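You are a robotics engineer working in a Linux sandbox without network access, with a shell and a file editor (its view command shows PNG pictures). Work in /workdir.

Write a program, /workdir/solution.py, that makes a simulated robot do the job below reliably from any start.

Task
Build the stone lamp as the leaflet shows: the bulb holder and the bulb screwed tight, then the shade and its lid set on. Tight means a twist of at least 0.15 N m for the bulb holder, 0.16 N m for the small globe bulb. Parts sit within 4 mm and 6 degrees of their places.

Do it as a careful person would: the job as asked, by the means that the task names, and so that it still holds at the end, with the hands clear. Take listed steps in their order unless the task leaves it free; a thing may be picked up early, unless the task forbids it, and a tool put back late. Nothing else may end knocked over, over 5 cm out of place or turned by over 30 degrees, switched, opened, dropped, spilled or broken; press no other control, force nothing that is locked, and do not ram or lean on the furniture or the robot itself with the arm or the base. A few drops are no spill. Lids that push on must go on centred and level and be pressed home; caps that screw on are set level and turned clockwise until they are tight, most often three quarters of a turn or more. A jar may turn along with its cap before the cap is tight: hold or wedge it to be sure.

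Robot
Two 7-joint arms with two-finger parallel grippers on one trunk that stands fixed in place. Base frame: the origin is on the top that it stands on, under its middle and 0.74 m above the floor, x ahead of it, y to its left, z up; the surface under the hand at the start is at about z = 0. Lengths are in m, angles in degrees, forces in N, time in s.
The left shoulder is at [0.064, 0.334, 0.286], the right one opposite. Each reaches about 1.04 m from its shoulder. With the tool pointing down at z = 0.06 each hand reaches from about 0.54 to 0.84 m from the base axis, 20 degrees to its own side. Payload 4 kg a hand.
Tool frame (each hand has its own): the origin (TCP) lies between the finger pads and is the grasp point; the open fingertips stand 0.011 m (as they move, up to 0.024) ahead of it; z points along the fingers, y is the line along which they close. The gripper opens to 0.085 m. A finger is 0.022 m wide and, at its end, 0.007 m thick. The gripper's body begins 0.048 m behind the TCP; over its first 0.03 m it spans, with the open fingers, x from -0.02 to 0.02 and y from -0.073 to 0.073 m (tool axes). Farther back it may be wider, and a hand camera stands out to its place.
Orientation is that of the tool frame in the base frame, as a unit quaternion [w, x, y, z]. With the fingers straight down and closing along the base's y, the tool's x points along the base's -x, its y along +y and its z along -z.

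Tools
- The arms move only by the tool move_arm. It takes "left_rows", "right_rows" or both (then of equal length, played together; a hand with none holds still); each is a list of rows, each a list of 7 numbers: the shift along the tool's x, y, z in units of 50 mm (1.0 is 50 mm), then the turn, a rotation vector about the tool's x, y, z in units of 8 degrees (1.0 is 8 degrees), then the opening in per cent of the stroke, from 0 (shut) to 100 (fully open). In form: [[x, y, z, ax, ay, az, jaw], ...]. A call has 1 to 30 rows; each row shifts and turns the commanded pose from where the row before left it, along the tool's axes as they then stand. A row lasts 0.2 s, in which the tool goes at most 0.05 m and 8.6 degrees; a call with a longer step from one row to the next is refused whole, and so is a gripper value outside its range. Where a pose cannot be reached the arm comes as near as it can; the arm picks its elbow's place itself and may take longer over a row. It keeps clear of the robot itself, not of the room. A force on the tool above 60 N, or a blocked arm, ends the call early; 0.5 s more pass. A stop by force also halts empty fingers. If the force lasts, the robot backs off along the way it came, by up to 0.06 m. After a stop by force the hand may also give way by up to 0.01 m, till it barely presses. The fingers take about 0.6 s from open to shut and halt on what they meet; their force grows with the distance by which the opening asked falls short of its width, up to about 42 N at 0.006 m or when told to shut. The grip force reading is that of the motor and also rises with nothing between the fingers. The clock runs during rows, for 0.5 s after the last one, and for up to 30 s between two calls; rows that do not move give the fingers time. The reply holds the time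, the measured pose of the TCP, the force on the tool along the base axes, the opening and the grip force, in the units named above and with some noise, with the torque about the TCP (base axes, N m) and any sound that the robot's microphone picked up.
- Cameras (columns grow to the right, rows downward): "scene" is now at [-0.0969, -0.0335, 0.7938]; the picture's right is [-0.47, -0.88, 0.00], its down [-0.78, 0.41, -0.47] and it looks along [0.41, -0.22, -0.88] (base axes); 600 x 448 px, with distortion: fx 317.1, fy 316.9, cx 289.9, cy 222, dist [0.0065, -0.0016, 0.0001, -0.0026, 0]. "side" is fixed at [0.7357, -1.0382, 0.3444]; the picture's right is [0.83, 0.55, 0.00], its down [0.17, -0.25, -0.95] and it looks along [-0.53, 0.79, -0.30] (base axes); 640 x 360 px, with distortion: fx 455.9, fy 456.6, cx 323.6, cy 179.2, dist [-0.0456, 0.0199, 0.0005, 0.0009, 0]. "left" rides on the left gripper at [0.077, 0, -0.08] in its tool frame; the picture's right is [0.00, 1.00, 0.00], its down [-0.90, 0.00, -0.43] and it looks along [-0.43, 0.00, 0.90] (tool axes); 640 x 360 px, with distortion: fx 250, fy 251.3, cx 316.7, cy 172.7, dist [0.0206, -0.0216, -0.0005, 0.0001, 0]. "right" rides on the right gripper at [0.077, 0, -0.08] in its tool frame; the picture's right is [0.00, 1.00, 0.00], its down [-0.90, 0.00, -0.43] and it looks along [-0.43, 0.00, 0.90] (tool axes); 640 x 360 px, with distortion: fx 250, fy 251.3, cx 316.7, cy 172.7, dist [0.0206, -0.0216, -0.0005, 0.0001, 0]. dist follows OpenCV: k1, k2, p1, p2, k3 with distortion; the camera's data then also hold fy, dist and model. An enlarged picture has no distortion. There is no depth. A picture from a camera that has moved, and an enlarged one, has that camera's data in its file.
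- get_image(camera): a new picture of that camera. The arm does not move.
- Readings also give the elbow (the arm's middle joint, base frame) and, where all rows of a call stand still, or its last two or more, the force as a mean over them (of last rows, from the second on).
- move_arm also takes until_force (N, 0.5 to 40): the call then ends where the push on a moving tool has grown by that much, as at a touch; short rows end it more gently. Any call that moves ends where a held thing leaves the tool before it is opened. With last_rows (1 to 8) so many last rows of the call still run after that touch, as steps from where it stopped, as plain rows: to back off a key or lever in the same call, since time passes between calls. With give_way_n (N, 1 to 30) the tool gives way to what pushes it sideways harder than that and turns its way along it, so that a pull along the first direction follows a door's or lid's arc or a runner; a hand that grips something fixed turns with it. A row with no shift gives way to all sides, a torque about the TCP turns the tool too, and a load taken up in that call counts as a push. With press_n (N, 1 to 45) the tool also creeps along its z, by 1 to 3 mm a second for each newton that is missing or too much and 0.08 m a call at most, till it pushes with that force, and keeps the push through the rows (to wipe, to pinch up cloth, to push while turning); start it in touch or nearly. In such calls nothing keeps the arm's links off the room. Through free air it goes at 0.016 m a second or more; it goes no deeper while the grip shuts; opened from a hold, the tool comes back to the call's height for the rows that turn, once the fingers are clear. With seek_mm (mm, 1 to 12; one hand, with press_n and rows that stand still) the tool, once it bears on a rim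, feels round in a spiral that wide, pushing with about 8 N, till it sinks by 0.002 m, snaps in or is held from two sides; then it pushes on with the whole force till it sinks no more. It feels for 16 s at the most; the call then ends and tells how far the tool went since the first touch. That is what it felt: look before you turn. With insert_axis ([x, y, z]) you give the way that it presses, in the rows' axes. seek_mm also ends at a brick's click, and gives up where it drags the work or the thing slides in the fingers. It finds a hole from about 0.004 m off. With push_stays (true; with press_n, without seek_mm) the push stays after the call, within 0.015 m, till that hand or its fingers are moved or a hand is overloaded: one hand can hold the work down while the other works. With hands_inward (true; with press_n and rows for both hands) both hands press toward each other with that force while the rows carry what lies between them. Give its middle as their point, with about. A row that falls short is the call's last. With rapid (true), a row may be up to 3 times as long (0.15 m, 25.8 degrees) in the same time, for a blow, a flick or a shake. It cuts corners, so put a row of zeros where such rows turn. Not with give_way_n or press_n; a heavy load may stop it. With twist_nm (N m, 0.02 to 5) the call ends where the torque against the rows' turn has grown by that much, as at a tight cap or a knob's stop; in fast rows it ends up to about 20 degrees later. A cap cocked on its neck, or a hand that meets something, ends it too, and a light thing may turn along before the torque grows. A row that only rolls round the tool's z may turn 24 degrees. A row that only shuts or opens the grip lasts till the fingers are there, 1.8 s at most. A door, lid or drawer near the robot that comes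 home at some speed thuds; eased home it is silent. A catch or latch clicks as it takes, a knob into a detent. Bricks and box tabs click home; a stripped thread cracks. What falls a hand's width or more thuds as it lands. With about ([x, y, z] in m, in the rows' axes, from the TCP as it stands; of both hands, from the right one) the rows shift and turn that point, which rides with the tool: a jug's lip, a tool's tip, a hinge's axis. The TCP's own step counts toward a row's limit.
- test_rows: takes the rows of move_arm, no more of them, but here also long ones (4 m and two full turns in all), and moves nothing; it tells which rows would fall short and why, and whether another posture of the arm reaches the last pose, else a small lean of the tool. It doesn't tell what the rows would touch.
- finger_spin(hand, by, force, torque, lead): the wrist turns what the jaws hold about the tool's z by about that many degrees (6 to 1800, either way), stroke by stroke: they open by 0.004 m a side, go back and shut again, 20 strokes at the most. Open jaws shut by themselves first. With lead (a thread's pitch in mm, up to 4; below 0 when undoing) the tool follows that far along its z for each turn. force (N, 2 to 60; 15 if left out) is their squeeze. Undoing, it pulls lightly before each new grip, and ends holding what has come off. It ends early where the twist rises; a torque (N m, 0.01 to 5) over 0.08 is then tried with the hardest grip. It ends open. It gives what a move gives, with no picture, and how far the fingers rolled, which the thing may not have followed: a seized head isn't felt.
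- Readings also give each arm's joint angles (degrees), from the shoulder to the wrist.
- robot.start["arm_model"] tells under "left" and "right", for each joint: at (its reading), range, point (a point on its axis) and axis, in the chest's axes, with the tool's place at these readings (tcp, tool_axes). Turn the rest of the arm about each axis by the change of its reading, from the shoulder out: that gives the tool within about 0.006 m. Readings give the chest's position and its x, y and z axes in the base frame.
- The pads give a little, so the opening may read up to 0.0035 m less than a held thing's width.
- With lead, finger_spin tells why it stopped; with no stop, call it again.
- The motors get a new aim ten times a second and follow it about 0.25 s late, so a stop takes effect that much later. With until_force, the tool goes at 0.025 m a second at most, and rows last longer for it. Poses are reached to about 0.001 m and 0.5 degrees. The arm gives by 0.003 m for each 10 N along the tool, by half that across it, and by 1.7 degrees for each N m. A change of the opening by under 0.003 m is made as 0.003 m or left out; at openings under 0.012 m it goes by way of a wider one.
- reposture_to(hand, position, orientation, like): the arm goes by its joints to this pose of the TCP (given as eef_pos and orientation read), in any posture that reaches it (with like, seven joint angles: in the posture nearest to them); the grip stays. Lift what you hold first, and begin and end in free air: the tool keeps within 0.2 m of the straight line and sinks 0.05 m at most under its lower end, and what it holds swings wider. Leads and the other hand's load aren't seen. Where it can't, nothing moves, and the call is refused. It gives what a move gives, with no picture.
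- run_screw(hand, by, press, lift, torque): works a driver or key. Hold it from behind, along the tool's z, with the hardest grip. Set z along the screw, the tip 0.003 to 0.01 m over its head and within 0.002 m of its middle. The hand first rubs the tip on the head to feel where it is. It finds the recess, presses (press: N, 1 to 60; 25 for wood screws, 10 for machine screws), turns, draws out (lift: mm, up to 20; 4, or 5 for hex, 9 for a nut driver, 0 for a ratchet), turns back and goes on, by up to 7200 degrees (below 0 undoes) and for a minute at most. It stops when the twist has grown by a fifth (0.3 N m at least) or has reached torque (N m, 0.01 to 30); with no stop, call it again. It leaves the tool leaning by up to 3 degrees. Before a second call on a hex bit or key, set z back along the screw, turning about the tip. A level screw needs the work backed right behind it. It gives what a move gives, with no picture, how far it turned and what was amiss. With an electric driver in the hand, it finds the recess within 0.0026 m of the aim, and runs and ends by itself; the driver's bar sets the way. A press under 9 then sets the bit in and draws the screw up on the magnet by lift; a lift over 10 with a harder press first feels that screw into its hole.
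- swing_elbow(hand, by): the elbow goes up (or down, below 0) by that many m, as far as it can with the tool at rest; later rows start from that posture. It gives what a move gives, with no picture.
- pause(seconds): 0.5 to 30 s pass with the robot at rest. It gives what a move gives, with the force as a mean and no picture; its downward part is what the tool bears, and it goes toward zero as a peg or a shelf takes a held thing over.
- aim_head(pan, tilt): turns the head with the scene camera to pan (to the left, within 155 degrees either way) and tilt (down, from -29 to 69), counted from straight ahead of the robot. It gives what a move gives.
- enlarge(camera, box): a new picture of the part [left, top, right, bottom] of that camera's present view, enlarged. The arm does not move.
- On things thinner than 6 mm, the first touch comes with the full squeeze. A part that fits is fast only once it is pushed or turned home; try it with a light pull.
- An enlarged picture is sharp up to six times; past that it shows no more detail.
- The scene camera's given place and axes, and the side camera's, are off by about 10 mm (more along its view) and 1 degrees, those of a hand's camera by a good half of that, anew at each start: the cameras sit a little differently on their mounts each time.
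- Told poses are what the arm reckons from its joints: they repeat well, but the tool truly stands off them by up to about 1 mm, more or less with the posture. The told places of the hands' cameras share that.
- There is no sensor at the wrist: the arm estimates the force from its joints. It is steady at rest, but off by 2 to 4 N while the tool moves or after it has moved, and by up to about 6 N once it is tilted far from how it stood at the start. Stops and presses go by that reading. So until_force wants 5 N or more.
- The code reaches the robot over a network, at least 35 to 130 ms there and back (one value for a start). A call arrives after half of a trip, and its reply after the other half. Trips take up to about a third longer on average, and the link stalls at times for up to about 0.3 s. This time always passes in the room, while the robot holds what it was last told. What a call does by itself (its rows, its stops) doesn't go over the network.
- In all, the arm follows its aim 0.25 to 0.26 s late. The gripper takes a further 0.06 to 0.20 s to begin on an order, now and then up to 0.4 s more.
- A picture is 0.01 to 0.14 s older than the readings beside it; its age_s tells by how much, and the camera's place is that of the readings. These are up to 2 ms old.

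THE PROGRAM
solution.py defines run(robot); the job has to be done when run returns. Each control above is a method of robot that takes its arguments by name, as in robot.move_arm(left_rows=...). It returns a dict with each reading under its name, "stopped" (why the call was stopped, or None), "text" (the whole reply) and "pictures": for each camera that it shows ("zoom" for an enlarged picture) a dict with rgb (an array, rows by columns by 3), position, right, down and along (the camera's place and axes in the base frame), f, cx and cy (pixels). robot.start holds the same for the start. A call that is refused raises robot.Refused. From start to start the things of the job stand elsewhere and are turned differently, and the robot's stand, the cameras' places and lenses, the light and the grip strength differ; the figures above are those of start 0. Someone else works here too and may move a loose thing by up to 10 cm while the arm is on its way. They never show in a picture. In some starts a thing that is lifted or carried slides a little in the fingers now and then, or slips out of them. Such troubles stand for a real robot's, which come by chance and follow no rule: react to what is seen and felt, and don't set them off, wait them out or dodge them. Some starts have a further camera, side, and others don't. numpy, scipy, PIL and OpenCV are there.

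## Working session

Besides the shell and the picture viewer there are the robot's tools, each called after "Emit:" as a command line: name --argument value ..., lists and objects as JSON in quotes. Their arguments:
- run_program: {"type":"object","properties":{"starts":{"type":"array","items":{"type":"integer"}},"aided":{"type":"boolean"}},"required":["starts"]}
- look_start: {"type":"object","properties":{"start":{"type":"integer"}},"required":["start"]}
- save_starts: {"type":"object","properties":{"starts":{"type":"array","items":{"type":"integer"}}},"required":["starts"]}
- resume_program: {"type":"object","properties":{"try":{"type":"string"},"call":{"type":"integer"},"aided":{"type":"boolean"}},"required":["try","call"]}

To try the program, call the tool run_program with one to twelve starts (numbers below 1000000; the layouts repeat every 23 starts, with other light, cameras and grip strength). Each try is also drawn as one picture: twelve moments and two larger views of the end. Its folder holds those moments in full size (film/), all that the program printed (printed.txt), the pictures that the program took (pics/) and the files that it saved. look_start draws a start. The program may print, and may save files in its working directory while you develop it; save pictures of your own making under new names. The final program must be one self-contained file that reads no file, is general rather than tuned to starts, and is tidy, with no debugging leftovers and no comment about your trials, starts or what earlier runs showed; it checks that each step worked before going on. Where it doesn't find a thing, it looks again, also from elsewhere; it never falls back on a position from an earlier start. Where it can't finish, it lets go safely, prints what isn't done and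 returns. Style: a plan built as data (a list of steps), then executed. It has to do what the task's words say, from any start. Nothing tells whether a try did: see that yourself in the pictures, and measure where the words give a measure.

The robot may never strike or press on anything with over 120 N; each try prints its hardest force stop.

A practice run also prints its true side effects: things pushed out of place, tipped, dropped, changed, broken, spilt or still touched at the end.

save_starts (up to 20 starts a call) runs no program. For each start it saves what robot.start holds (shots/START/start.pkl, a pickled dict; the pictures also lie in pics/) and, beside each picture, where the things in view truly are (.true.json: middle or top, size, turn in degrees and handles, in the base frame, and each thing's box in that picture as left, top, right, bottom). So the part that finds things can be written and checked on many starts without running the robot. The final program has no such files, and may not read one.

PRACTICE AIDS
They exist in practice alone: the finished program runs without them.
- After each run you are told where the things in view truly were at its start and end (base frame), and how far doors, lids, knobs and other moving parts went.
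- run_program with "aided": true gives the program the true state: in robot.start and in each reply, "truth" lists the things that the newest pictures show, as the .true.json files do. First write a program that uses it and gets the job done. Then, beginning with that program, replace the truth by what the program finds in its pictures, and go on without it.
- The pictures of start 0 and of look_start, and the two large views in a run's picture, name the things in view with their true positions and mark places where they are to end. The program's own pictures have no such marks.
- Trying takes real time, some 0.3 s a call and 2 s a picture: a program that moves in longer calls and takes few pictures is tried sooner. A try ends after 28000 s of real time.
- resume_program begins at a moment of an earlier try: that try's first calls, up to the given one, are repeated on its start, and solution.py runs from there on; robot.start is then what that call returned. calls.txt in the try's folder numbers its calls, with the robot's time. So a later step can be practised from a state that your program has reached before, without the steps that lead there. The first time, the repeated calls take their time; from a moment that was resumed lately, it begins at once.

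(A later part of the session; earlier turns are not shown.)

```bash
cd /workdir && cat src/h_survey.py src/i_scan.py
```

```text
# ----------------------------------------------------------------------------- board, leaflet and lamp

def flat_grid(xs, ys, height):
    return np.stack([*np.meshgrid(xs, ys, indexing="ij"), np.full((len(xs), len(ys)), height)], axis=-1)


def greyness(views, points):
    """At these points: 1 where the views show grey or white, -1 where they show wood."""
    seen = np.array([view.shows(points) for view in views])
    grey = np.array([2 * view.sample(view.paint("grey"), points) - 1 for view in views])
    return (seen * grey).sum(axis=0) / np.maximum(seen.sum(axis=0), 1)


def best_place(evidence, inside, around):
    """Where a mask is most unlike the band around it: the cell, and by how much."""
    kernel = inside / inside.sum() - around / around.sum()
    scores = cv2.filter2D(evidence, -1, kernel, borderType=cv2.BORDER_CONSTANT)
    return np.unravel_index(scores.argmax(), scores.shape), float(scores.max())


def find_board(views):
    """The board's pose: a grey rectangle with wood all round it."""
    cell = 0.005
    grid = flat_grid(np.arange(0, 0.8, cell), np.arange(-0.9, 0.9, cell), BOARD_TOP)
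    evidence = np.zeros(grid.shape[:2])
    for view in views:
        warm, seen = tones(view.sample(view.rgb, grid), view.grey)[1], view.shows(grid)
        evidence += seen * np.clip((np.percentile(warm[seen], [15, 85]).mean() - warm) / 0.15, -1, 1) / len(views)
    patch = flat_grid(np.arange(-55, 56) * cell, np.arange(-85, 86) * cell, 0)
    trials = []
    for yaw in range(-24, 25, 3):
        outside = box_distance((patch @ rot_z(yaw))[..., :2], 0, BOARD_HALF - BOARD_TRIM)
        place, score = best_place(evidence, (outside < 0) & (outside > -0.04), (outside > 0.004) & (outside < 0.025))
        trials.append((score, Pose(grid[place] * [1, 1, 0], rot_z(yaw))))
    score, board = max(trials, key=lambda trial: trial[0])
    if score < 0.5:
        raise Trouble("the board is not to be seen")
    return board


def board_grey(view, board):
    """The colour that the lit board has in this camera."""
    grid = board.outward(flat_grid(*(np.linspace(-0.9, 0.9, 60) * half for half in BOARD_HALF), BOARD_TOP))
    colours = view.sample(view.rgb, grid)[view.shows(grid)]
    if len(colours) < 300:
        raise Trouble("too little of the board is in view")
    light, warm, _ = tones(colours, view.grey)
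    plain = np.abs(warm - np.median(warm)) < 0.1
    return np.median(colours[plain & (light >= np.percentile(light[plain], 30))], axis=0)


def align_border(pose, sides, things, views, reaches, turning):
    """Slides a grey or white face over the table till its sides lie on the pictures' edges. A side
    has a start, an end and a way out, and shows from outside (1), from inside (-1) or always (0)."""
    spots = [np.linspace(start, end, int(np.linalg.norm(np.subtract(end, start)) / 0.005))[1:-1] for start, end, *_ in sides]
    normals, facing = (np.repeat([side[k] for side in sides], list(map(len, spots)), axis=0) for k in (2, 3))
    for reach in reaches:
        points, across = pose.outward(np.vstack(spots)), normals @ pose.R.T
        rows, offsets, weights = [np.zeros((0, 3))], [[]], [[]]
        for view in views:
            seen = view.shows(points) & ~hidden_by(things)(view, points)
            seen &= facing * ((view.camera.p - points) * across).sum(axis=1) >= 0
            if seen.sum() > 8:
                offset, plain, _ = find_edges(view, "grey", points[seen], across[seen], seen[seen], reach)
                rows.append(np.column_stack([across[seen, :2], np.cross(points - pose.p, across)[seen, 2]]))
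                offsets.append(offset)
                weights.append(plain)
        firm = np.diag([1, 1, 0.2 if turning else 1e3])
        step = solve(np.vstack(rows), np.concatenate(offsets), np.concatenate(weights), reach, firm, np.zeros(3))
        pose = Pose(pose.p + [*step[:2], 0], rot_z(np.degrees(step[2])) @ pose.R)
    return pose


def align_fixtures(room, views, reaches, turning=True):
    """Corrects the places of the board and the leaflet, which is a tent with open ends."""
    (x, y), z = BOARD_HALF - BOARD_TRIM, BOARD_TOP
    sides = [((s * x, -y, z), (s * x, y, z), (s, 0, 0), 0) for s in (1, -1)]
    sides += [((-x, s * y, z), (x, s * y, z), (0, s, 0), 0) for s in (1, -1)]
    room.board = align_border(room.board, sides, room.things(), views, reaches, turning)
    if room.leaflet is not None:
        y, sides = LEAFLET_HALF, [((0, -LEAFLET_HALF, 0), (0, LEAFLET_HALF, 0), (-1, 0, 0), 0)]
        for s, (lean, facing) in product((1, -1), ((LEAFLET_LEAN, -1), (90, 1))):
            sides.append(((0, s * y, 0), 0.12 * direction(0, lean) + [0, s * y, 0], (0, s, 0), facing))
        room.leaflet = align_border(room.leaflet, sides, room.things(), views, (2 * reaches[0], *reaches), turning)


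def find_leaflet(views, board):
    """The middle of the leaflet's foot: a pale slope that rises from the wood behind the board."""
    cell, trials = 0.005, []
    ys = np.arange(-0.7, 0.7, cell)
    width = np.abs(np.arange(-50, 51) * cell)[None] - LEAFLET_HALF
    for x in BOARD_HALF[0] + np.arange(0.01, 0.2, 0.004):
        slope = flat_grid(np.linspace(0.002, 0.011, 4), ys, 0)
        slope[..., 2] = slope[..., 0] / np.tan(np.radians(LEAFLET_LEAN))
        before = flat_grid(np.array([-0.009, -0.004]), ys, 0)
        pale, wood = (greyness(views, board.outward(g + [x, 0, 0])).mean(axis=0) for g in (slope, before))
        (_, at), score = best_place((pale - np.maximum(wood, -0.5))[None], width < 0, width > 0)
        trials.append((score, board @ Pose(np.array([x, ys[at], 0]))))
    score, foot = max(trials, key=lambda trial: trial[0])
    return foot if score > 0.3 else None


def find_lamp(views, board):
    """The lamp's foot is the one wide round thing on the board."""
    cell = 0.004
    grid = board.outward(flat_grid(*(np.arange(-half, half, cell) for half in BOARD_HALF + 0.03), 0.025))
    brown = sum(view.shows(grid) * view.sample(view.paint("brown"), grid) for view in views) / len(views)
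    far = np.linalg.norm(flat_grid(*[np.arange(-22, 23) * cell] * 2, 0), axis=-1)
    place, score = best_place(brown - 0.5 * greyness(views, grid), far < 0.06, (far > 0.07) & (far < 0.085))
    if score < 0.35:
        raise Trouble("the lamp base is not to be seen")
    return Pose(np.append(grid[place][:2], BOARD_TOP))


def match_pads(view, reach):
    """Pairs the borders of the pads' pale flanks with the picture's edges, as match does."""
    x, (inner, outer), (near, far) = PAD_FLANK
    inner, outer, near, far = np.add([inner, outer, near, far], np.repeat([view.opening / 2, fingertip(view.opening)], 2))
    corners = np.array([[x, inner, near], [x, inner, far], [x, outer, far], [x, outer, near]])
    sides = np.roll(corners, -1, axis=0) - corners
    points = np.vstack([corners + share * sides for share in np.linspace(0.2, 0.8, 12)])
    points, along = (np.vstack([v, v * [1, -1, 1]]) for v in (points, np.tile(sides, (12, 1))))
    points, along = view.tool.outward(points), along @ view.tool.R.T
    across = unit(np.cross(points - view.camera.p, along))
    offsets, plain, _ = find_edges(view, "grey", points, across, np.zeros(len(points), bool), reach)
    return points, across, offsets, plain


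def mount_rows(view, points, across):
    """How far edges move across their lines as the camera shifts and turns on its mount."""
    return np.hstack([-across @ view.camera.R, np.cross(across, points - view.camera.p) @ view.camera.R])


def align_lamp(room, views, reaches, in_hand=(), above=0.0, arm=None, pads=None):
    """Puts the lamp's lines above some height on the pictures' edges and tells how well they fit.
    Given the arm, and perhaps a view of its pads, it also works out how its camera truly sits."""
    before = room.lamp.p[:2]
    for reach in reaches:
        pieces, rows, offsets, weights = room.lamp_pieces(), [], [], []
        for view, piece in product(views, pieces):
            if piece[0] is FOOT and reach < 0.002 or piece[1].p[2] + piece[0].height < above:
                continue
            others = [other for other in pieces if other is not piece] + room.things()[len(pieces):] + list(in_hand)
            points, across, offset, weight, *_ = match(*piece, view, reach, 0.002, hidden_by(others))
            high = points[:, 2] > above
            rows.append(np.hstack([across[:, :2], mount_rows(view, points, across)])[high])
            offsets.append(offset[high])
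            weights.append(weight[high])
        if pads is not None:
            pads.mount = arm.mount
            points, across, offset, weight = match_pads(pads, reach)
            rows.append(np.hstack([0 * across[:, :2], mount_rows(pads, points, across)]))
            offsets.append(offset)
            weights.append(10 * weight)
        rows, offsets, weights = np.vstack(rows), np.concatenate(offsets), np.concatenate(weights)
        firm, off = np.diag([0.7] * 2 + [1e4] * 6), np.zeros(8)
        if above:
            off[:2] = room.lamp.p[:2] - before
        if arm is not None:
            firm = np.diag([0.1, 0.1, 0.4, 0.4, 0.1, 0.2, 0.2, 0.2])
            off[2:] = *arm.mount.p, *Rotation.from_matrix(arm.mount.R).as_rotvec()
        step = solve(rows, offsets, weights, reach, firm, -firm @ off)
        room.lamp = room.lamp.shifted([*step[:2], 0])
        if arm is not None:
            arm.mount = arm.mount @ Pose(step[2:5], turn(step[5:]))
            for view in views:
                view.mount = arm.mount
    return float(np.sum(weights / (1 + (offsets / 0.0006) ** 2)) / max(len(weights), 40))


def viewpoints(arm, target, distance, lean, aside=0.0):
    """Poses in reach from which the hand's camera shows the target, above the fingertips."""
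    offset = CAMERA.outward(distance * unit(np.array([np.tan(np.radians(aside)), -0.15, 1])))
    poses = [Pose(target - R @ offset, R) for R in (downward(heading, lean) for heading in range(0, 360, 15))]
    return [pose for pose in poses if arm.slack(pose) > 3]


def go_to_any(arm, poses):
    """Goes to the first of these poses that is well clear, and tells whether there was one."""
    poses = [pose for pose in poses if pose.p[2] > 0.13 and arm.clearance([pose], arm.balls()) > 0.03]
    for pose, searching in [(pose, False) for pose in poses] + [(pose, True) for pose in poses[:1]]:
        if arm.route(pose, searching):
            arm.travel(pose)
            return True
    return False


def fit_mount(arm, stations, pads):
    """Works out the lamp's place and the camera's mount from views all round the lamp, each
    station with a wide view first; tells how well the worst station fits."""
    room, views = arm.room, sum(stations, [])
    align_lamp(room, [station[0] for station in stations], (0.022, 0.016, 0.012, 0.008, 0.005), arm=arm)
    for view in views:
        view.mount = arm.mount
    align_lamp(room, views, (0.005, 0.003, 0.002, 0.0015), arm=arm)
    align_lamp(room, views, (0.0025, 0.0018, 0.0012, 0.001), arm=arm, pads=pads)
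    lamp = room.lamp
    worst = min(align_lamp(room, station, (0.001,)) for station in stations)
    room.lamp = lamp
    return worst


def calibrate(arm):
    """Views the lamp from several sides, to find where it is and how the camera sits; tells
    whether the views agree."""
    room, stations, places = arm.room, [], []
    tour = [(-130, 0.27, 5, 15), (-75, 0.25, -25, -20), (-20, 0.33, -5, 0), (30, 0.25, -25, 20),
            (80, 0.27, 5, -15), (130, 0.25, -20, 0)]
    for wrist_turn, distance, lean, aside in tour:
        poses = viewpoints(arm, room.on_lamp(0.08).p, distance, lean, aside)
        if go_to_any(arm, sorted(poses, key=lambda pose: abs(arm.solve(pose)[6] - wrist_turn))):
            wide = arm.close_up(room.on_lamp(0.05).p, 0.11)
            align_lamp(room, [wide], (0.024, 0.016, 0.01, 0.006, 0.004, 0.002))
            stations.append([wide, arm.close_up(room.on_lamp(0.03).p, 0.03), arm.close_up(room.on_lamp(0.15).p, 0.025)])
            places.append(room.lamp.p)
            room.lamp = Pose(np.mean(places, axis=0))
    return len(stations) >= 3 and fit_mount(arm, stations, arm.view()) > 0.13


# ----------------------------------------------------------------------------- the loose parts

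DARK_PAINTS = ("brown", "green", "red", "blue", "purple")


def in_sight(arm, view, point):
    """Whether neither the robot nor the leaflet stands between the camera and the point."""
    ray = np.linspace(point + 0.01 * unit(view.camera.p - point), view.camera.p, 40)
    return arm.room.fixture_distance(ray, arm.other.posts() + arm.posts()[:1]).min() > 0


def examine(arm, kind, point):
    """Looks closely at what may be a part of this kind; notes and returns what it is, or None."""
    room = arm.room
    view = arm.close_up(point, 0.6 * SHAPES[kind].size + 0.008)
    others = room.lamp_pieces() + [(part.shape, part.pose) for part in room.apart_from(kind, point)]
    part = identify([like for like in lookalikes(kind) if like in room.to_build], view, point, room, others)
    if part.score < PLAIN_ENOUGH or min(post_distance(part.middle, *post) for post in ROBOT_POSTS) < 0.015:
        return None
    room.note(part)
    return part


def forget_gone(arm, view):
    """Strikes out the parts whose places are in plain view and empty."""
    room = arm.room
    for part in list(room.parts):
        skin = part.pose.outward(part.shape.skin[::7])
        seen = view.shows(skin, 0.004) & ~hidden_by(room.things(but=part))(view, skin)
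        if seen.all() and in_sight(arm, view, part.middle) and painted(part.shape, part.pose, view) < 0.15:
            room.parts.remove(part)


def unexplained(view, paint, room, grid):
    """The paint at these points, apart from what may belong to known things."""
    known = np.any([silhouette(shape, pose, view) for shape, pose in room.things()
                    if shape.paint == paint or shape.paint not in DARK_PAINTS], axis=0)
    known = cv2.dilate(known.astype(np.float32), np.ones((5, 5)))
    return view.sample(view.paint(paint) * (1 - known), grid)


def scan(arm):
    """Brings the list of loose parts up to date with all that the hand's camera shows from here."""
    room, view, cell = arm.room, arm.view(), 0.003
    forget_gone(arm, view)
    grid = room.board.outward(flat_grid(*(np.arange(-half, half, cell) for half in BOARD_HALF + 0.35), 0.02))
    far = np.linalg.norm(flat_grid(*[np.arange(-16, 17) * cell] * 2, 0), axis=-1)
    wanted = [kind for kind in SHAPES if room.missing(kind) > 0]
    seen = view.shows(grid) & (np.linalg.norm(grid - view.camera.p, axis=-1) < 0.7) if wanted else None
    for kind in sorted(wanted, key=lambda kind: -SHAPES[kind].size):
        shape, looks = SHAPES[kind], 0
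        unseen = cv2.dilate(1 - seen.astype(np.uint8), (far < 0.7 * shape.radius).astype(np.uint8))
        kernel = np.where(far < shape.radius, 1 / np.sum(far < shape.radius), 0)
        halo = (far > shape.radius + 0.006) & (far < shape.radius + 0.016)
        kernel -= (1 if shape.paint == "white" else 0.3) * halo / halo.sum()
        untried = unseen == 0
        for _ in range(15):
            if room.missing(kind) <= 0 or looks > room.to_build.count(kind) + 2:
                break
            paint = unexplained(view, shape.paint, room, grid) * seen
            scores = cv2.filter2D(paint, -1, kernel) * untried
            if scores.max() < 0.25:
                break
            point = grid[np.unravel_index(scores.argmax(), scores.shape)]
            untried &= np.linalg.norm(grid - point, axis=-1) > shape.radius + 0.005
            for _ in range(3):
                weights = paint * (np.linalg.norm(grid - point, axis=-1) < 0.55 * shape.size) + 1e-9
                point = np.tensordot(weights, grid) / weights.sum()
            if in_sight(arm, view, point):
                looks += 1
                examine(arm, kind, point)
    return view
```

```bash
cd /workdir && cat src/j_plan.py
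```

```text
# ----------------------------------------------------------------------------- choosing a grip

LEANS = (0, 15, -15, 32, -32, 45, -45, 60, -60, 75, -75, 90, -90, 115, -115)
ROLLS = range(0, 360, 15)
HOVER = 0.06


@dataclass(frozen=True)
class Put:
    """Brings a part down on the lamp. Its underside meets the lamp at the height entry and rests
    at seat, both counted from the lamp's underside. It is best held with this lean between the
    pads. A ring may slide the last bit by itself."""
    kind: str
    entry: float
    seat: float
    lean: float = 0.0
    ring: bool = False

    def __str__(self):
        return f"put the {self.kind} on"


@dataclass(frozen=True)
class Screw:
    """Turns the topmost part, of this pitch, till it is tight with its underside at seat."""
    kind: str
    pitch: float
    seat: float

    def __str__(self):
        return f"screw the {self.kind} tight"


@dataclass
class Pick:
    """A way to take a part where it is so wide or, given a slide, to draw it that far under the fingertips."""
    arm: Arm
    part: Part
    tool: Pose
    held: Pose = None
    width: float = 0.0
    opening: float = 0.0
    cost: float = 0.0
    space: float = 0.0
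    slide: np.ndarray = None

    @property
    def hover(self):
        return self.tool.shifted(-HOVER * self.tool.axis)

    @property
    def by_rim(self):
        return self.width > 2 * self.part.shape.band[0]

    @property
    def at_hand(self):
        return self.arm.is_at(self.hover, 0.04, 35)

    @property
    def effort(self):
        return 0.0005 * self.arm.pose.gap(self.tool)[1] + 0.15 * (not self.at_hand)


def tool_pose(place, roll, held):
    """Where the tool is when the part that it holds like this is at the place."""
    return place @ Pose(np.zeros(3), rot_z(roll)) @ held.inverse()


def hand_balls(*openings):
    return np.vstack([BODY] + [finger_balls(round(min(opening, STROKE), 4)) for opening in openings])


@lru_cache(maxsize=None)
def grips(shape, band, lean):
    """Where the part's origin may lie in the tool frame when its axis leans so between the
    pads, and a cost that is low for a long and central line of contact; cheapest first."""
    (radius, low, high), R = band, downward(0, lean).T
    tip = fingertip(2 * radius)
    middles = np.array([(x, 0, tip + z) for x in np.arange(-8, 9) * 0.0015 for z in np.arange(-0.026, 0.01, 0.001)])
    line = middles[:, None] + np.linspace(-0.5, 0.5, 30)[:, None] * (high - low) * R[:, 2]
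    on_pad = np.all([(np.abs(shifted[..., 0]) < 0.0095) & (np.abs(shifted[..., 2] - tip + 0.017) < 0.017)
                     for shifted in (line - 0.002 * R[:, 0], line + 0.002 * R[:, 0])], axis=0)
    length = on_pad.mean(axis=1) * (high - low)
    aside = np.abs((line[..., 0] * on_pad).sum(axis=1)) / np.maximum(on_pad.sum(axis=1), 1)
    costs = 0.003 / np.maximum(length, 1e-6) + 30 * aside + 3 * np.abs(middles[:, 2] - tip + 0.008)
    origins, balls = middles - R[:, 2] * (low + high) / 2, hand_balls(2 * radius + 0.006)
    balls = balls[balls[:, 2] > -0.1]
    usable = [k for k in np.argsort(costs) if length[k] > 0.002
              and (shape.distance((balls[:, :3] - origins[k]) @ R) - balls[:, 3]).min() > 0.002]
    return origins[usable], costs[usable]


def release_height(room, step, held):
    """How low the hand can bring a part that it holds like this before it meets the lamp."""
    width = 2 * SHAPES[step.kind].band[0]
    balls = hand_balls(width, width + 0.01)
    points = held.inward(balls[:, :3]) + room.lamp.p
    near = np.hypot(*(points - room.lamp.p)[:, :2].T) < FOOT.radius + balls[:, 3]
    heights = np.arange(step.seat, room.lamp_top() - room.lamp.p[2] + 0.004, 0.002)
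    gaps = room.thing_distance(points[near] + heights[:, None, None] * UP, room.lamp_pieces(), 0.06) - balls[near, 3]
    blocked = np.flatnonzero(gaps.min(axis=1) < 0.0005)
    return heights[blocked[-1]] + 0.002 if len(blocked) else step.seat


def lookout(room, step, roll, held):
    """The pose short of the lamp from which the camera shows both the lamp's top and the part."""
    back = rot_z(roll) @ [-SHAPES[step.kind].radius - 0.02, 0, 0]
    return tool_pose(Pose(np.append(room.lamp.p[:2], room.lamp_top() + 0.022) + back), roll, held)


def strain(arm, poses):
    """A cost for working near the joints' limits, at full stretch or far across the trunk;
    infinite beyond the limits."""
    slack, (swing, _, _, bend, *_) = min(arm.slack(pose) for pose in poses), arm.solve(poses[0])
    cost = 0.02 * max(0, 15 - slack) + 0.01 * max(0, 55 - bend) + 0.004 * max(0, -arm.side * swing - 60)
    return np.inf if slack < 1.5 else cost


def plan_entry(arm, step, held, near=None):
    """The cost, roll and release height for bringing the part on; the cost is infinite if it can't be."""
    room, shape = arm.room, SHAPES[step.kind]
    release = release_height(room, step, held)
    thread_hidden = step.kind == "bulb" and held.axis[0] > 0.15
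    if thread_hidden or release > (step.entry - shape.height - 0.002 if step.ring else step.seat):
        return np.inf, 0, release
    options = []
    for roll in ROLLS:
        poses = [lookout(room, step, roll, held)]
        poses += [tool_pose(room.on_lamp(z), roll, held) for z in np.linspace(room.lamp_top(), release, 3)]
        swing = 0 if near is None else abs(arm.solve(poses[0])[6] - near)
        options.append((strain(arm, poses) + 0.0007 * swing, roll, poses))
    balls, loose = hand_balls(2 * shape.radius + 0.01)[::2], room.things()[len(room.lamp_pieces()):]
    for cost, roll, poses in sorted(options, key=lambda option: option[0]):
        if cost == np.inf or np.min(arm.gaps(poses, balls, loose, parked=True)) > 0.012:
            return cost + 15 * (release - step.seat), roll, release
    return np.inf, 0, release


def fingertip_points(*openings):
    return np.vstack([middle + half * np.array(list(product((-1, 0, 1), (-1, 1), (1,))))
                      for opening in openings for middle, half in zip(*finger_boxes(opening)) if middle[2] + half[2] > 0])


def rough_picks(arms, part, band, step, shunned):
    """For each way to face the part, the best grip that keeps the fingertips off what it rests on."""
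    shape, room, width = part.shape, arms[0].room, 2 * band[0]
    tips, floor = fingertip_points(width, width + 0.012), shape.lowest(part.pose)
    perch = floor + 0.001 if floor > BOARD_TOP + 0.005 else 0.0
    places = [part.pose, shape.flipped(part.pose)] if shape.flips else [part.pose]
    for place, lean, roll in product(places, LEANS, ROLLS):
        R = place.R @ downward(roll, lean)
        slant = angle_between(R[:, 2], -UP)
        origins, costs = grips(shape, band, lean) if slant < 63 else ((), ())
        if not len(origins):
            continue
        spots = place.p + (tips - origins[:, None]) @ R.T
        free = np.flatnonzero(np.minimum(room.ground_distance(spots), spots[..., 2] - perch).min(axis=1) > 0.0012)
        if not len(free):
            continue
        held = Pose(origins[free[0]], downward(0, lean).T)
        tool = tool_pose(place, roll, held)
        cost = costs[free[0]] + 0.012 * abs(lean - step.lean) + 0.015 * max(0, slant - 33)
        for arm in arms:
            pick = Pick(arm, part, tool, held, width)
            pick.cost = cost + strain(arm, [tool, pick.hover, tool.raised(HOVER)]) + pick.effort
            pick.cost += sum(1.0 for old in shunned if old.arm is arm and old.tool.gap(tool)[0] < 0.03
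                             and old.tool.gap(tool)[1] < 25)
            if pick.cost < np.inf:
                yield pick


def plan_slide(arms, part):
    """A way to draw a hemmed-in ring into the open; None if there is none."""
    room, options = arms[0].room, []
    others, side = room.things(but=part), 1 if part.shape.lowest(part.pose) < BOARD_TOP / 2 else -1

    def space(slide):
        spot = (part.middle + slide)[None]
        ledge = side * room.board_edge(spot[0])[0] + 0.01
        return min(room.thing_distance(spot, others)[0], room.fixture_distance(spot)[0], ledge, 0.06)

    slides = [far * direction(heading, 90) for far, heading in product((0.03, 0.055), ROLLS)]
    slides = [slide for slide in slides if space(slide) > space(0) + 0.006
              and min(space(share * slide) for share in (0.25, 0.5, 0.75)) > min(space(0), part.shape.radius + 0.012) - 0.002]
    top = np.append(part.middle[:2], part.shape.highest(part.pose))
    for slide, arm, heading, lean in product(sorted(slides, key=space)[-3:], arms, ROLLS, (0, 25, -25)):
        R = downward(heading, lean)
        pick = Pick(arm, part, Pose(top - R @ [-0.011 * np.sign(lean), 0, fingertip(0)], R), slide=slide)
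        poses = [pick.tool, pick.hover, pick.tool.shifted(slide / 2), pick.tool.shifted(slide)]
        if strain(arm, poses) < np.inf:
            ground, rest = arm.gaps(poses, hand_balls(0.0)[::2], others, parked=True)
            pick.cost = 2.5 + strain(arm, poses) + pick.effort + 0.004 * abs(lean)
            pick.cost -= 10 * space(slide) + 60 * min(rest.min(), 0.012)
            if ground.min() > 0.001 and rest.min() > 0:
                options.append(pick)
    return min(options, key=lambda pick: pick.cost, default=None)


def plan_pick(arms, part, step, shunned):
    """The best way to take the part, with a view to bringing it on; None if there is none.
    A ring with too little space round it, and more is wanted after each miss, is slid out first."""
    best, entries, room, shape = None, {}, arms[0].room, part.shape
    bands = [shape.band, shape.rim] if shape.rim and part.pose.tilt > 100 else [shape.band]
    around = [(other, pose) for other, pose in room.things(but=part) if other.highest(pose) > shape.lowest(part.pose) + 0.002]
    for pick in sorted((pick for band in bands for pick in rough_picks(arms, part, band, step, shunned)),
                       key=lambda pick: pick.cost):
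        if best is not None and pick.cost >= best.cost:
            break
        poses = [pick.tool.toward(pick.hover, share) for share in (0, 0.08, 0.16, 0.25, 0.45, 1)]
        poses, width = poses + [pick.tool.raised(0.01), pick.tool.raised(0.025)], pick.width
        for spare, extra in ((0.014, 0), (0.008, 0.2)):
            ground, rest = pick.arm.gaps(poses, hand_balls(width, width + spare), around, parked=True)
            if ground.min() > 0.0005 and rest.min() > 0.0015:
                break
        else:
            continue
        key = pick.arm.name, width, *np.round([*pick.held.p / 0.002, pick.held.axis[0] * 50])
        if key not in entries:
            entries[key] = 4 if pick.by_rim else min(plan_entry(pick.arm, step, pick.held)[0], 4)
        pick.opening, pick.space = width + spare, rest.min()
        pick.cost += extra + 40 * max(0, 0.012 - rest.min()) + entries[key]
        if best is None or pick.cost < best.cost:
            best = pick
    hemmed_in = best is None or best.space < 0.004 + 0.003 * len(shunned)
    return (plan_slide(arms, part) if step.ring and hemmed_in else None) or best


def plan_rests(arm):
    """Tool poses that set the held part down in the open, as near as can be to how it rests."""
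    room, held = arm.room, arm.held
    lean = np.degrees(np.arctan2(held.pose.axis[0], -held.pose.axis[2]))
    stable = (75, -75) if held.kind == "bulb" else (0,)
    slants = sorted(range(-55, 56, 5), key=lambda slant: min(abs(slant - lean - tilt) for tilt in stable))
    spots = room.board.outward(flat_grid(*(np.arange(0.04 - half, half - 0.035, 0.02) for half in BOARD_HALF), BOARD_TOP))
    spots = spots.reshape(-1, 3)
    space = np.minimum(room.thing_distance(spots, room.things()), room.ground_distance(spots + 0.02 * UP) * 10 - 0.1)
    worth = np.minimum(space, held.shape.size / 2 + 0.04) - 0.05 * np.abs(spots[:, 1])
    balls = hand_balls(arm.opening, arm.opening + 0.01)
    for slant, spot, heading in product(slants[:7:2], spots[np.argsort(-worth)[:12]], range(0, 360, 30)):
        tool = Pose(np.zeros(3), downward(heading, slant))
        place = tool @ held.pose
        tool = tool.shifted(spot - [*held.shape.middle(place)[:2], held.shape.lowest(place)])
        tool = tool.raised(max(0.0, BOARD_TOP + 0.001 - tool.outward(finger_balls(0.03)[:, :3])[:, 2].min()))
        if strain(arm, [tool, tool.raised(HOVER)]) < np.inf:
            ground, rest = arm.gaps([tool], balls, room.things())
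            if ground.min() > -0.002 and rest.min() > 0.008:
                yield tool
```

```bash
cd /workdir && sed -n 1,290p src/k_job.py
```

```text
# ----------------------------------------------------------------------------- the job

STACK = ("green stone", "spacer", "red stone", "spacer", "blue stone", "spacer", "yellow stone", "spacer",
         "purple stone", "spacer", "white stone")
STACK_SEATS = 0.0295 + np.cumsum([0] + [0.009 if kind == "spacer" else 0.013 for kind in STACK[:-1]])
PLAN = [Put(kind, ROD.height, float(seat), lean=32, ring=True) for kind, seat in zip(STACK, STACK_SEATS)] + [
    Put("holder", entry=ROD.height, seat=0.156),
    Screw("holder", pitch=0.001, seat=0.1523),
    Put("bulb", entry=0.1885, seat=0.1805, lean=-45),
    Screw("bulb", pitch=0.0023, seat=0.172),
    Put("shade", entry=0.163, seat=0.155),
    Put("lid", entry=0.2333, seat=0.2303),
]
ATTEMPTS = 7
SEATED, ASKEW, ABSENT = "seated", "askew", "not on the lamp"
PLAIN_LAMP, FAINT_LAMP = 0.24, 0.12
TOUCH, PULL, HOLD_DOWN = 7.0, 8.0, 15.0
TIGHT_TWIST, SPIN_TWIST, STOP_TWIST = 0.18, 0.25, 0.36


class Builder:
    def __init__(self, robot):
        self.robot, self.room, readings = robot, Room(), dict(robot.start)
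        self.room.to_build = [step.kind for step in PLAN if isinstance(step, Put)]
        self.arms = [Arm(robot, readings, self.room, name) for name in ("left", "right")]
        self.arms[0].other, self.arms[1].other = self.arms[::-1]
        self.busy = self.arms[0]

    def use(self, arm):
        """Clears the way for this arm."""
        arm.other.park()
        if arm.is_twisted():
            arm.straighten()
        self.busy = arm
        return arm

    # getting to know the table

    def spread(self, x, y, apart, height):
        """Puts both hands side by side, high over the table."""
        goals = {arm: Pose(np.array([x, y + arm.side * apart, height]), downward(0)) for arm in self.arms}
        for arm in sorted(self.arms, key=lambda arm: -arm.other.pose.gap(goals[arm])[0]):
            arm.travel(goals[arm])

    def find_workplace(self):
        room = self.room
        for arm in self.arms:
            arm.follow(arm.pose.raised(max(0, 0.4 - arm.pose.p[2])))
        for place in ((0.42, 0, 0.25, 0.45), (0.36, 0, 0.2, 0.5), (0.48, 0, 0.3, 0.42)):
            self.spread(*place)
            views = [arm.view() for arm in self.arms]
            try:
                room.board = find_board(views)
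                for arm, view in zip(self.arms, views):
                    arm.grey = view.grey = board_grey(view, room.board)
                room.lamp = find_lamp(views, room.board)
            except Trouble as trouble:
                print(f"Looking again: {trouble}.")
                continue
            room.leaflet = None
            align_fixtures(room, views, (0.012, 0.008, 0.005))
            room.leaflet = find_leaflet(views, room.board)
            return
        raise Trouble("the board with the lamp base is not to be found")

    def survey(self):
        room = self.room
        self.find_workplace()
        for arm in self.arms:
            if not calibrate(self.use(arm)):
                print(f"Looking again: the {arm.name} camera's views of the lamp do not agree.")
                arm.mount = Pose(np.zeros(3))
                self.find_workplace()
                if not calibrate(self.use(arm)):
                    raise Trouble(f"the {arm.name} camera's views of the lamp do not agree")
        self.spread(room.board.p[0] + 0.09, room.board.p[1], 0.22, 0.38)
        align_fixtures(room, [arm.view() for arm in self.arms], (0.02, 0.012, 0.008, 0.005, 0.003))
        for arm in self.arms:
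            scan(arm)

    def search(self, kind, count=1):
        """Looks over the table, from one place after another, till so many parts of this kind are
        known; tells whether they are."""
        room = self.room
        spots = [(0, -0.25), (0, 0.25), (0, 0), (-0.15, -0.45), (-0.15, 0.45), (0.15, -0.5), (0.15, 0.5), (-0.2, 0)]
        spots.sort(key=lambda spot: np.linalg.norm(room.board.outward(np.append(spot, 0)) - self.busy.pose.p))
        for heading, spot in product((0, 120, 240), spots):
            if len(room.loose(kind)) >= count:
                break
            target = room.board.outward(np.append(spot, 0))
            for arm in sorted(self.arms, key=lambda arm: np.linalg.norm(arm.shoulder - target)):
                poses = sorted(viewpoints(arm, target, 0.38, 10), key=lambda pose: -pose.R[:, 0] @ direction(heading, 90))
                if poses and go_to_any(self.use(arm), poses):
                    scan(arm)
                    break
        return len(room.loose(kind)) >= count

    # taking a part

    def choose(self, step, shunned):
        """The pick to go for: of like parts, the one with the most space round it is tried first."""
        room, picks = self.room, []
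        if not self.search(step.kind):
            raise Lost(f"the {step.kind} is nowhere to be seen")
        for part in sorted(room.loose(step.kind), key=lambda part: -room.thing_distance(part.middle[None], room.things(but=part))[0]):
            picks += filter(None, [plan_pick(self.arms, part, step, shunned)])
            if picks and picks[-1].cost < 3:
                break
        if not picks:
            room.parts = [part for part in room.parts if part.kind != step.kind]
            raise Trouble(f"no hand can get at the {step.kind}")
        return min(picks, key=lambda pick: pick.cost)

    def aim(self, step, shunned):
        """Hovers over a part, looks at it from there, and returns a pick that starts from there."""
        room, pick = self.room, self.choose(step, shunned)
        for _ in range(6):
            arm = self.use(pick.arm)
            shunned.append(pick)
            arm.jaws = pick.opening
            arm.travel(pick.hover)
            shunned.pop()
            align_fixtures(room, [scan(arm)], (0.005, 0.003), turning=False)
            part = examine(arm, step.kind, pick.part.middle) if pick.part in room.parts else None
            if pick.part in room.parts and part is None:
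                room.parts.remove(pick.part)
                shunned.append(pick)
                scan(arm)
            pick = plan_pick([arm], part, step, shunned) if part and part.kind == step.kind else None
            if pick is None or pick.cost > 3:
                pick = self.choose(step, shunned)
            if pick.part is part and pick.arm is arm and pick.at_hand:
                return pick
        raise Trouble(f"the {step.kind} is not where it was seen")

    def close_on(self, arm, kind, held, width):
        arm.set_jaws(0)
        if not -0.0045 < arm.opening - width < 0.002:
            raise Trouble(f"the jaws closed to {1000 * arm.opening:.0f} mm, which is not the {kind}'s width")
        arm.held = Part(kind, held)

    def fetch(self, step, shunned):
        pick = self.aim(step, shunned)
        arm = pick.arm
        shunned.append(pick)
        arm.jaws = pick.opening
        near = pick.tool.toward(pick.hover, 0.6)
        arm.follow(near, step=0.02)
        arm.settle(near)
        self.room.parts.remove(pick.part)
        if pick.slide is not None:
            arm.follow(pick.tool.raised(-0.005), step=0.004, until_force=TOUCH)
            arm.follow(arm.pose.shifted(pick.slide), step=0.004, press_n=TOUCH)
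            self.rise(arm)
            raise Trouble(f"the {step.kind} was hemmed in and had to be slid out first")
        if arm.follow(pick.tool, step=0.005, until_force=TOUCH) and not arm.is_at(pick.tool, 0.001):
            raise Trouble(f"the fingers met something on the way to the {step.kind}")
        arm.settle(pick.tool)
        self.close_on(arm, step.kind, pick.held, pick.width)
        arm.follow(arm.pose.raised(HOVER), step=0.02)
        if pick.by_rim:
            raise Trouble(f"the {step.kind} lay head down and had to be turned over first")
        shunned.pop()
        return arm

    # bringing it on

    def check_grip(self, arm, second_look):
        """Measures how the part now sits between the fingers; tells whether it was plain to see.
        At a second look faint edges will do if they lie where they were expected."""
        held, tool = arm.held, arm.pose
        view = arm.close_up(held.shape.middle(tool @ held.pose), held.shape.size / 2 + 0.008)
        place = fit_in_hand(held.shape, tool @ held.pose, view)
        far, swing = place.gap(tool @ held.pose)
        enough = (0.13 if held.kind == "bulb" else 0.2) * (0.55 if second_look and far < 0.0025 and swing < 8 else 1)
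        plain = agreement(held.shape, place, view) > enough
        if plain:
            held.pose = tool.inverse() @ place
        return plain

    def sight_lamp(self, arm):
        """Corrects the lamp's place from here and tells how well it fits. A view from the side
        tells too little of how far away it is, and leaves that as it was."""
        room, before, trials = self.room, self.room.lamp, []
        in_hand = [(arm.held.shape, arm.pose @ arm.held.pose)] if arm.held else []
        top = np.append(room.lamp.p[:2], room.lamp_top() - 0.015)
        shape, pose = room.lamp_pieces()[-1]
        above = pose.p[2] + shape.height - 0.03 if room.built else 0.001
        view = arm.close_up(top, 0.04)
        for coarse in ((), (0.008, 0.005)):
            score = align_lamp(room, [view], coarse + (0.003, 0.002, 0.0012, 0.001), in_hand, above)
            trials.append((score - 0.02 * len(coarse), room.lamp.p - before.p))
            room.lamp = before
        score, shift = max(trials, key=lambda trial: trial[0])
        away = unit((top - view.camera.p) * [1, 1, 0])
        if score > FAINT_LAMP:
            room.lamp = before.shifted(shift - away * (shift @ away) * ramp(angle_between(view.camera.p - top, UP), 50, 65))
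        return score

    def relocate_lamp(self, arm):
        """Looks down on the lamp; if it is not where it was, finds it anew from higher up."""
        room = self.room

        def look_down(distance, swing):
            poses = viewpoints(arm, np.append(room.lamp.p[:2], room.lamp_top()), distance, -10)
            wrist = arm.joints()[6] + swing
            go_to_any(arm, sorted(poses, key=lambda pose: abs(arm.solve(pose)[6] - wrist)))

        for enough, swing in ((PLAIN_LAMP, 0), (PLAIN_LAMP, 70), (FAINT_LAMP, -140)):
            look_down(0.22, swing)
            if self.sight_lamp(arm) > enough:
                return
            look_down(0.32, 0)
            views = [arm.view()]
            room.lamp = find_lamp(views, room.board)
            align_lamp(room, views, (0.012, 0.008, 0.005, 0.003))
        raise Trouble("the lamp is not to be made out")

    def line_up(self, arm, step):
        """Brings the held part beside the lamp's top and measures both; returns roll and release height."""
        room, enough, swing = self.room, PLAIN_LAMP, 0
        if arm.held.pose.axis[0] < -0.35:
            self.relocate_lamp(arm)
        for _ in range(6):
            planned = arm.held.pose
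            cost, roll, release = plan_entry(arm, step, planned, near=arm.joints()[6] + swing)
            if cost == np.inf:
                raise Trouble(f"the {arm.name} hand cannot bring the {step.kind} on as it holds it")
            arm.travel(lookout(room, step, roll, planned))
            swing = 0 if self.check_grip(arm, second_look=swing != 0) else np.copysign(100, -arm.joints()[6])
            if swing:
                continue
            if self.sight_lamp(arm) < enough:
                self.relocate_lamp(arm)
                enough = FAINT_LAMP
            elif planned.gap(arm.held.pose)[0] < 0.003 and planned.gap(arm.held.pose)[1] < 5:
                return roll, release
        raise Trouble(f"the {step.kind} in the fingers and the lamp are not plain to see")

    def holds_fast(self, arm, unloaded):
        """Pulls the held part up a little; tells whether the lamp hangs on to it, and if so gives way again."""
        start = arm.pose
        arm.follow(start.raised(0.011), step=0.003)
        fast = unloaded - arm.read("contact_force")[2] > PULL
        if fast:
            arm.follow(start.raised(0.001), step=0.003)
        return fast

    def lower(self, arm, step, roll, release):
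        """Lowers the held part, feeling its way where it bears early; tells whether the lamp has it,
        by how deep it went or else by a light pull."""
        room, held = self.room, arm.held

        def height():
            return (arm.pose @ held.pose).p[2] - room.lamp.p[2]

        def centred():
            return np.linalg.norm(((arm.pose @ held.pose).p - room.lamp.p)[:2]) < 0.0075

        def lower_to(z):
            return arm.follow(arm.pose.raised(z - height()), step=0.004, until_force=TOUCH)

        def feel_in():
            arm.play([np.zeros(6)] * 10, press_n=8, seek_mm=4, insert_axis=(arm.pose.R.T @ -UP).tolist())

        unloaded = arm.read("contact_force")[2]
        above = tool_pose(room.on_lamp(room.lamp_top() - room.lamp.p[2] + 0.006), roll, held.pose)
        arm.follow(above.raised(0.016), above, step=0.02)
        arm.settle(above)
        if step.ring:
            for _ in range(3):
                if not centred() or not lower_to(release + 0.001) or height() < max(release + 0.006, step.entry - 0.03):
                    break
                feel_in()
            return centred() and height() < step.entry - 0.012 or self.holds_fast(arm, unloaded)
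        lower_to(step.seat - 0.006)
        for short in (0.0012, 0.0025, 0.0025):
            if centred() and height() > step.seat + short:
                feel_in()
        return centred() and -0.005 < height() - step.seat < 0.004 or self.holds_fast(arm, unloaded)

    def bring_on(self, arm, step):
        for _ in range(3):
            if self.lower(arm, step, *self.line_up(arm, step)):
                arm.follow(arm.pose.raised(0 if step.ring else 0.001))
                self.room.build(step.kind, step.seat)
                self.let_go(arm)
                return
            self.rise(arm)
            self.relocate_lamp(arm)
```

```bash
cd /workdir && sed -n 291,520p src/k_job.py
```

```text
        raise Trouble(f"the {step.kind} does not go on")

    def let_go(self, arm):
        """Opens the fingers a little and lifts them clear of the lamp or the table."""
        arm.held = None
        arm.set_jaws(max(arm.opening, 0.01) + 0.011)
        self.rise(arm)

    def rise(self, arm):
        points = arm.pose.outward(arm.balls()[:, :3])
        by_lamp = np.hypot(*(points - self.room.lamp.p)[:, :2].T).min() < 0.035
        top = self.room.lamp_top() + 0.04 if by_lamp else 0.1
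        arm.follow(arm.pose.raised(max(0.02, top - points[:, 2].min())), step=0.02)

    def free_hand(self, arm):
        """After a mishap: sets down what the hand still holds, and takes it up into free air."""
        for tool in islice(plan_rests(arm), 4) if arm.held else ():
            with suppress(Trouble):
                self.rise(arm)
                arm.travel(tool.raised(HOVER))
                break
        with suppress(Trouble):
            if arm.held is not None:
                depth = arm.held.shape.lowest(arm.pose @ arm.held.pose) + 0.005
                arm.follow(arm.pose.raised(-depth), step=0.005, until_force=TOUCH)
                self.room.note(Part(arm.held.kind, arm.pose @ arm.held.pose))
        self.let_go(arm)

    def inspect(self):
        """Looks at the lamp from the side and tells whether its last part is seated, askew or absent."""
        arm, (*below, (shape, place)) = self.busy, self.room.lamp_pieces()
        verdict, ring = ABSENT, self.room.built[-1][0] in STACK
        target, hidden = shape.middle(place), hidden_by(below)
        for lean, swing in ((-20, 0), (-30, 50)) if ring else ((-50, 0), (-40, 50), (-20, -50)):
            poses = [pose for distance in (0.21, 0.27) for pose in viewpoints(arm, target, distance, lean)]
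            wrist = arm.joints()[6] + swing
            if not go_to_any(arm, sorted(poses, key=lambda pose: abs(arm.solve(pose)[6] - wrist) // 20)):
                continue
            view = arm.close_up(target, shape.size / 2 + 0.012)
            starts = [(place, FINE), (place, COARSE[1:] + FINE)] + [(place.raised(0.007), COARSE + FINE)] * (not ring)
            pose = max((fit(shape, start, view, reaches, hidden=hidden) for start, reaches in starts),
                       key=lambda pose: merit(shape, pose, view, hidden))
            if merit(shape, pose, view, hidden) > 0.13:
                off = np.linalg.norm(np.cross(shape.middle(pose) - target, unit(target - view.camera.p)))
                if off < 0.0033 and (ring or pose.tilt < 4.5):
                    return SEATED
                verdict = ASKEW
        return verdict

    def gone_astray(self):
        """Looks for the lamp's last part on the table; if it is there, it counts as loose again."""
        room, kind = self.room, self.room.built[-1][0]
        room.to_build.insert(0, kind)
        if self.search(kind, room.to_build.count(kind)):
            room.built.pop()
            return True
        room.to_build.remove(kind)
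        return False

    def lift_off(self, step):
        """Takes a part that seems askew off the lamp again and returns the arm that has it;
        returns None if its thread has caught after all."""
        room = self.room
        arm = self.grip_from_above(step.kind, 0.024, 0.004)
        unloaded = arm.read("contact_force")[2]
        held = Pose(arm.pose.inward(room.on_lamp(step.seat + 0.004).p), downward(0).T)
        self.close_on(arm, step.kind, held, 2 * SHAPES[step.kind].band[0])
        if self.holds_fast(arm, unloaded):
            self.let_go(arm)
            return None
        room.to_build.insert(0, room.built.pop()[0])
        self.rise(arm)
        return arm

    def put(self, step):
        room, shunned, below = self.room, [], len(self.room.built)
        for _ in range(ATTEMPTS):
            taken = felt_on = False
            try:
                arm = self.lift_off(step) if len(room.built) > below else self.fetch(step, shunned)
                if arm is None:
                    return
                taken = True
                self.bring_on(arm, step)
                felt_on = True
            except Lost:
                raise
            except Trouble as trouble:
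                print(f"Trying again to {step}: {trouble}.")
                self.free_hand(self.busy)
                scan(self.busy)
                if taken and len(room.built) == below and room.missing(step.kind) > 0:
                    room.build(step.kind, step.seat)
            if len(room.built) == below:
                continue
            verdict = self.inspect()
            if verdict is ABSENT or verdict is ASKEW and step.ring:
                if not self.gone_astray():
                    if felt_on or verdict is ASKEW:
                        return
                    raise Lost(f"the {step.kind} is nowhere to be seen")
            if verdict is SEATED:
                return
            print(f"Trying again to {step}: it is {verdict}.")
        raise Trouble("it did not work in several attempts")

    # screwing

    def grip_from_above(self, kind, spare=0.014, higher=0.0):
        """Takes the lamp's topmost part with the tool on its axis and the wrist at mid-travel."""
        room, shape = self.room, SHAPES[kind]
        height = room.built[-1][1] + higher + shape.band[1] - 0.002 + fingertip(2 * shape.band[0])
        options = []
        for arm, heading in product(self.arms, ROLLS):
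            tool = Pose(room.on_lamp(height).p, downward(heading))
            cost = strain(arm, [tool, tool.raised(HOVER)]) + 0.002 * abs(arm.solve(tool)[6]) + 0.1 * (arm is not self.busy)
            options.append((cost, arm, tool))
        cost, arm, tool = min(options, key=lambda option: option[0])
        if cost == np.inf:
            raise Trouble(f"no hand gets straight over the {kind}")
        self.use(arm).jaws = min(2 * shape.band[0] + spare, STROKE)
        for enough in (PLAIN_LAMP, FAINT_LAMP):
            arm.travel(Pose(room.on_lamp(height + HOVER).p, tool.R))
            if self.sight_lamp(arm) > enough:
                break
            self.relocate_lamp(arm)
        arm.travel(Pose(room.on_lamp(height + HOVER).p, tool.R))
        tool = Pose(room.on_lamp(height).p, tool.R)
        arm.settle(tool.raised(0.035))
        if arm.follow(tool, step=0.005, until_force=TOUCH) and not arm.is_at(tool, 0.002):
            raise Trouble(f"the fingers met something on the way to the {kind}")
        arm.settle(tool)
        return arm

    def stroke(self, arm, **options):
        """Turns clockwise by a few small steps; returns the mean twist after them."""
        twists = []
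        for _ in range(6):
            arm.play([[0, 0, 0, 0, 0, 0.3]], **options)
            twists.append(arm.read("torque")[2])
        return float(np.mean(twists[1:]))

    def pinch_up(self, arm, kind):
        """Turns on in short strokes, pressing the lamp down so that it does not turn along, till
        the part meets its stop and the fingers slip on it; tells whether it is tight."""
        start, width, twists = arm.pose, 2 * SHAPES[kind].band[0], []
        arm.jaws = width + 0.01
        idle = np.mean([self.stroke(arm) for _ in range(4)])
        for _ in range(16):
            for pose in (Pose(start.p, arm.pose.R), start, start):
                arm.follow(pose)
            arm.set_jaws(0)
            if abs(arm.opening - width) > 0.005:
                raise Trouble(f"the {kind} is not between the fingers")
            arm.play([np.zeros(6)] * 4, press_n=HOLD_DOWN, push_stays=True)
            slipping = np.clip(0.011 * arm.read("gripper_force"), SPIN_TWIST, STOP_TWIST)
            twists.append(self.stroke(arm, press_n=HOLD_DOWN, push_stays=True) - idle)
            arm.set_jaws(width + 0.01)
            if len(twists) >= 3 and min(twists[-3:]) >= slipping:
                return True
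        return np.mean(twists[-6:]) >= TIGHT_TWIST

    def turn_home(self, step):
        """Spins the topmost part down and pinches it up; tells whether it ended tight."""
        arm, tight = self.grip_from_above(step.kind), False
        for _ in range(5):
            reply = arm.call("finger_spin", hand=arm.name, by=720, force=20, torque=SPIN_TWIST, lead=1000 * step.pitch)
            tight = bool(reply["stopped"]) and self.pinch_up(arm, step.kind)
            if tight:
                break
        arm.jaws = arm.opening
        self.rise(arm)
        return tight

    def screw(self, step):
        room, put = self.room, PLAN[PLAN.index(step) - 1]
        for _ in range(4):
            try:
                tight = self.turn_home(step)
            except Trouble as trouble:
                print(f"Trying again to {step}: {trouble}.")
                self.free_hand(self.busy)
                tight = False
            room.built[-1] = step.kind, step.seat if tight else put.seat
            self.relocate_lamp(self.busy)
            verdict = self.inspect()
            if tight and verdict is SEATED:
                return
            print(f"Trying again to {step}: it is not {'down on its seat' if tight else 'tight'}.")
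            room.built[-1] = put.kind, put.seat
            if verdict is ABSENT and self.gone_astray():
                self.put(put)
        raise Trouble("it did not work in several attempts")

    def withdraw(self):
        """Leaves both hands empty and away from the lamp."""
        for arm in sorted(self.arms, key=lambda arm: arm is not self.busy):
            try:
                if arm.held is not None:
                    self.free_hand(arm)
                if self.room.lamp is not None:
                    arm.park()
            except (Trouble, self.robot.Refused) as trouble:
                print(f"The {arm.name} hand stays where it is: {trouble}.")


def run(robot):
    builder = Builder(robot)
    actions = {Put: builder.put, Screw: builder.screw}
    remaining = list(PLAN)
    try:
        builder.survey()
        while remaining:
            actions[type(remaining[0])](remaining[0])
            print(f"Done: {remaining.pop(0)}.")
    except (Trouble, robot.Refused) as trouble:
        print(f"Stopped: {trouble}. Not done: {'; '.join(map(str, remaining))}.")
    finally:
        builder.withdraw()
```

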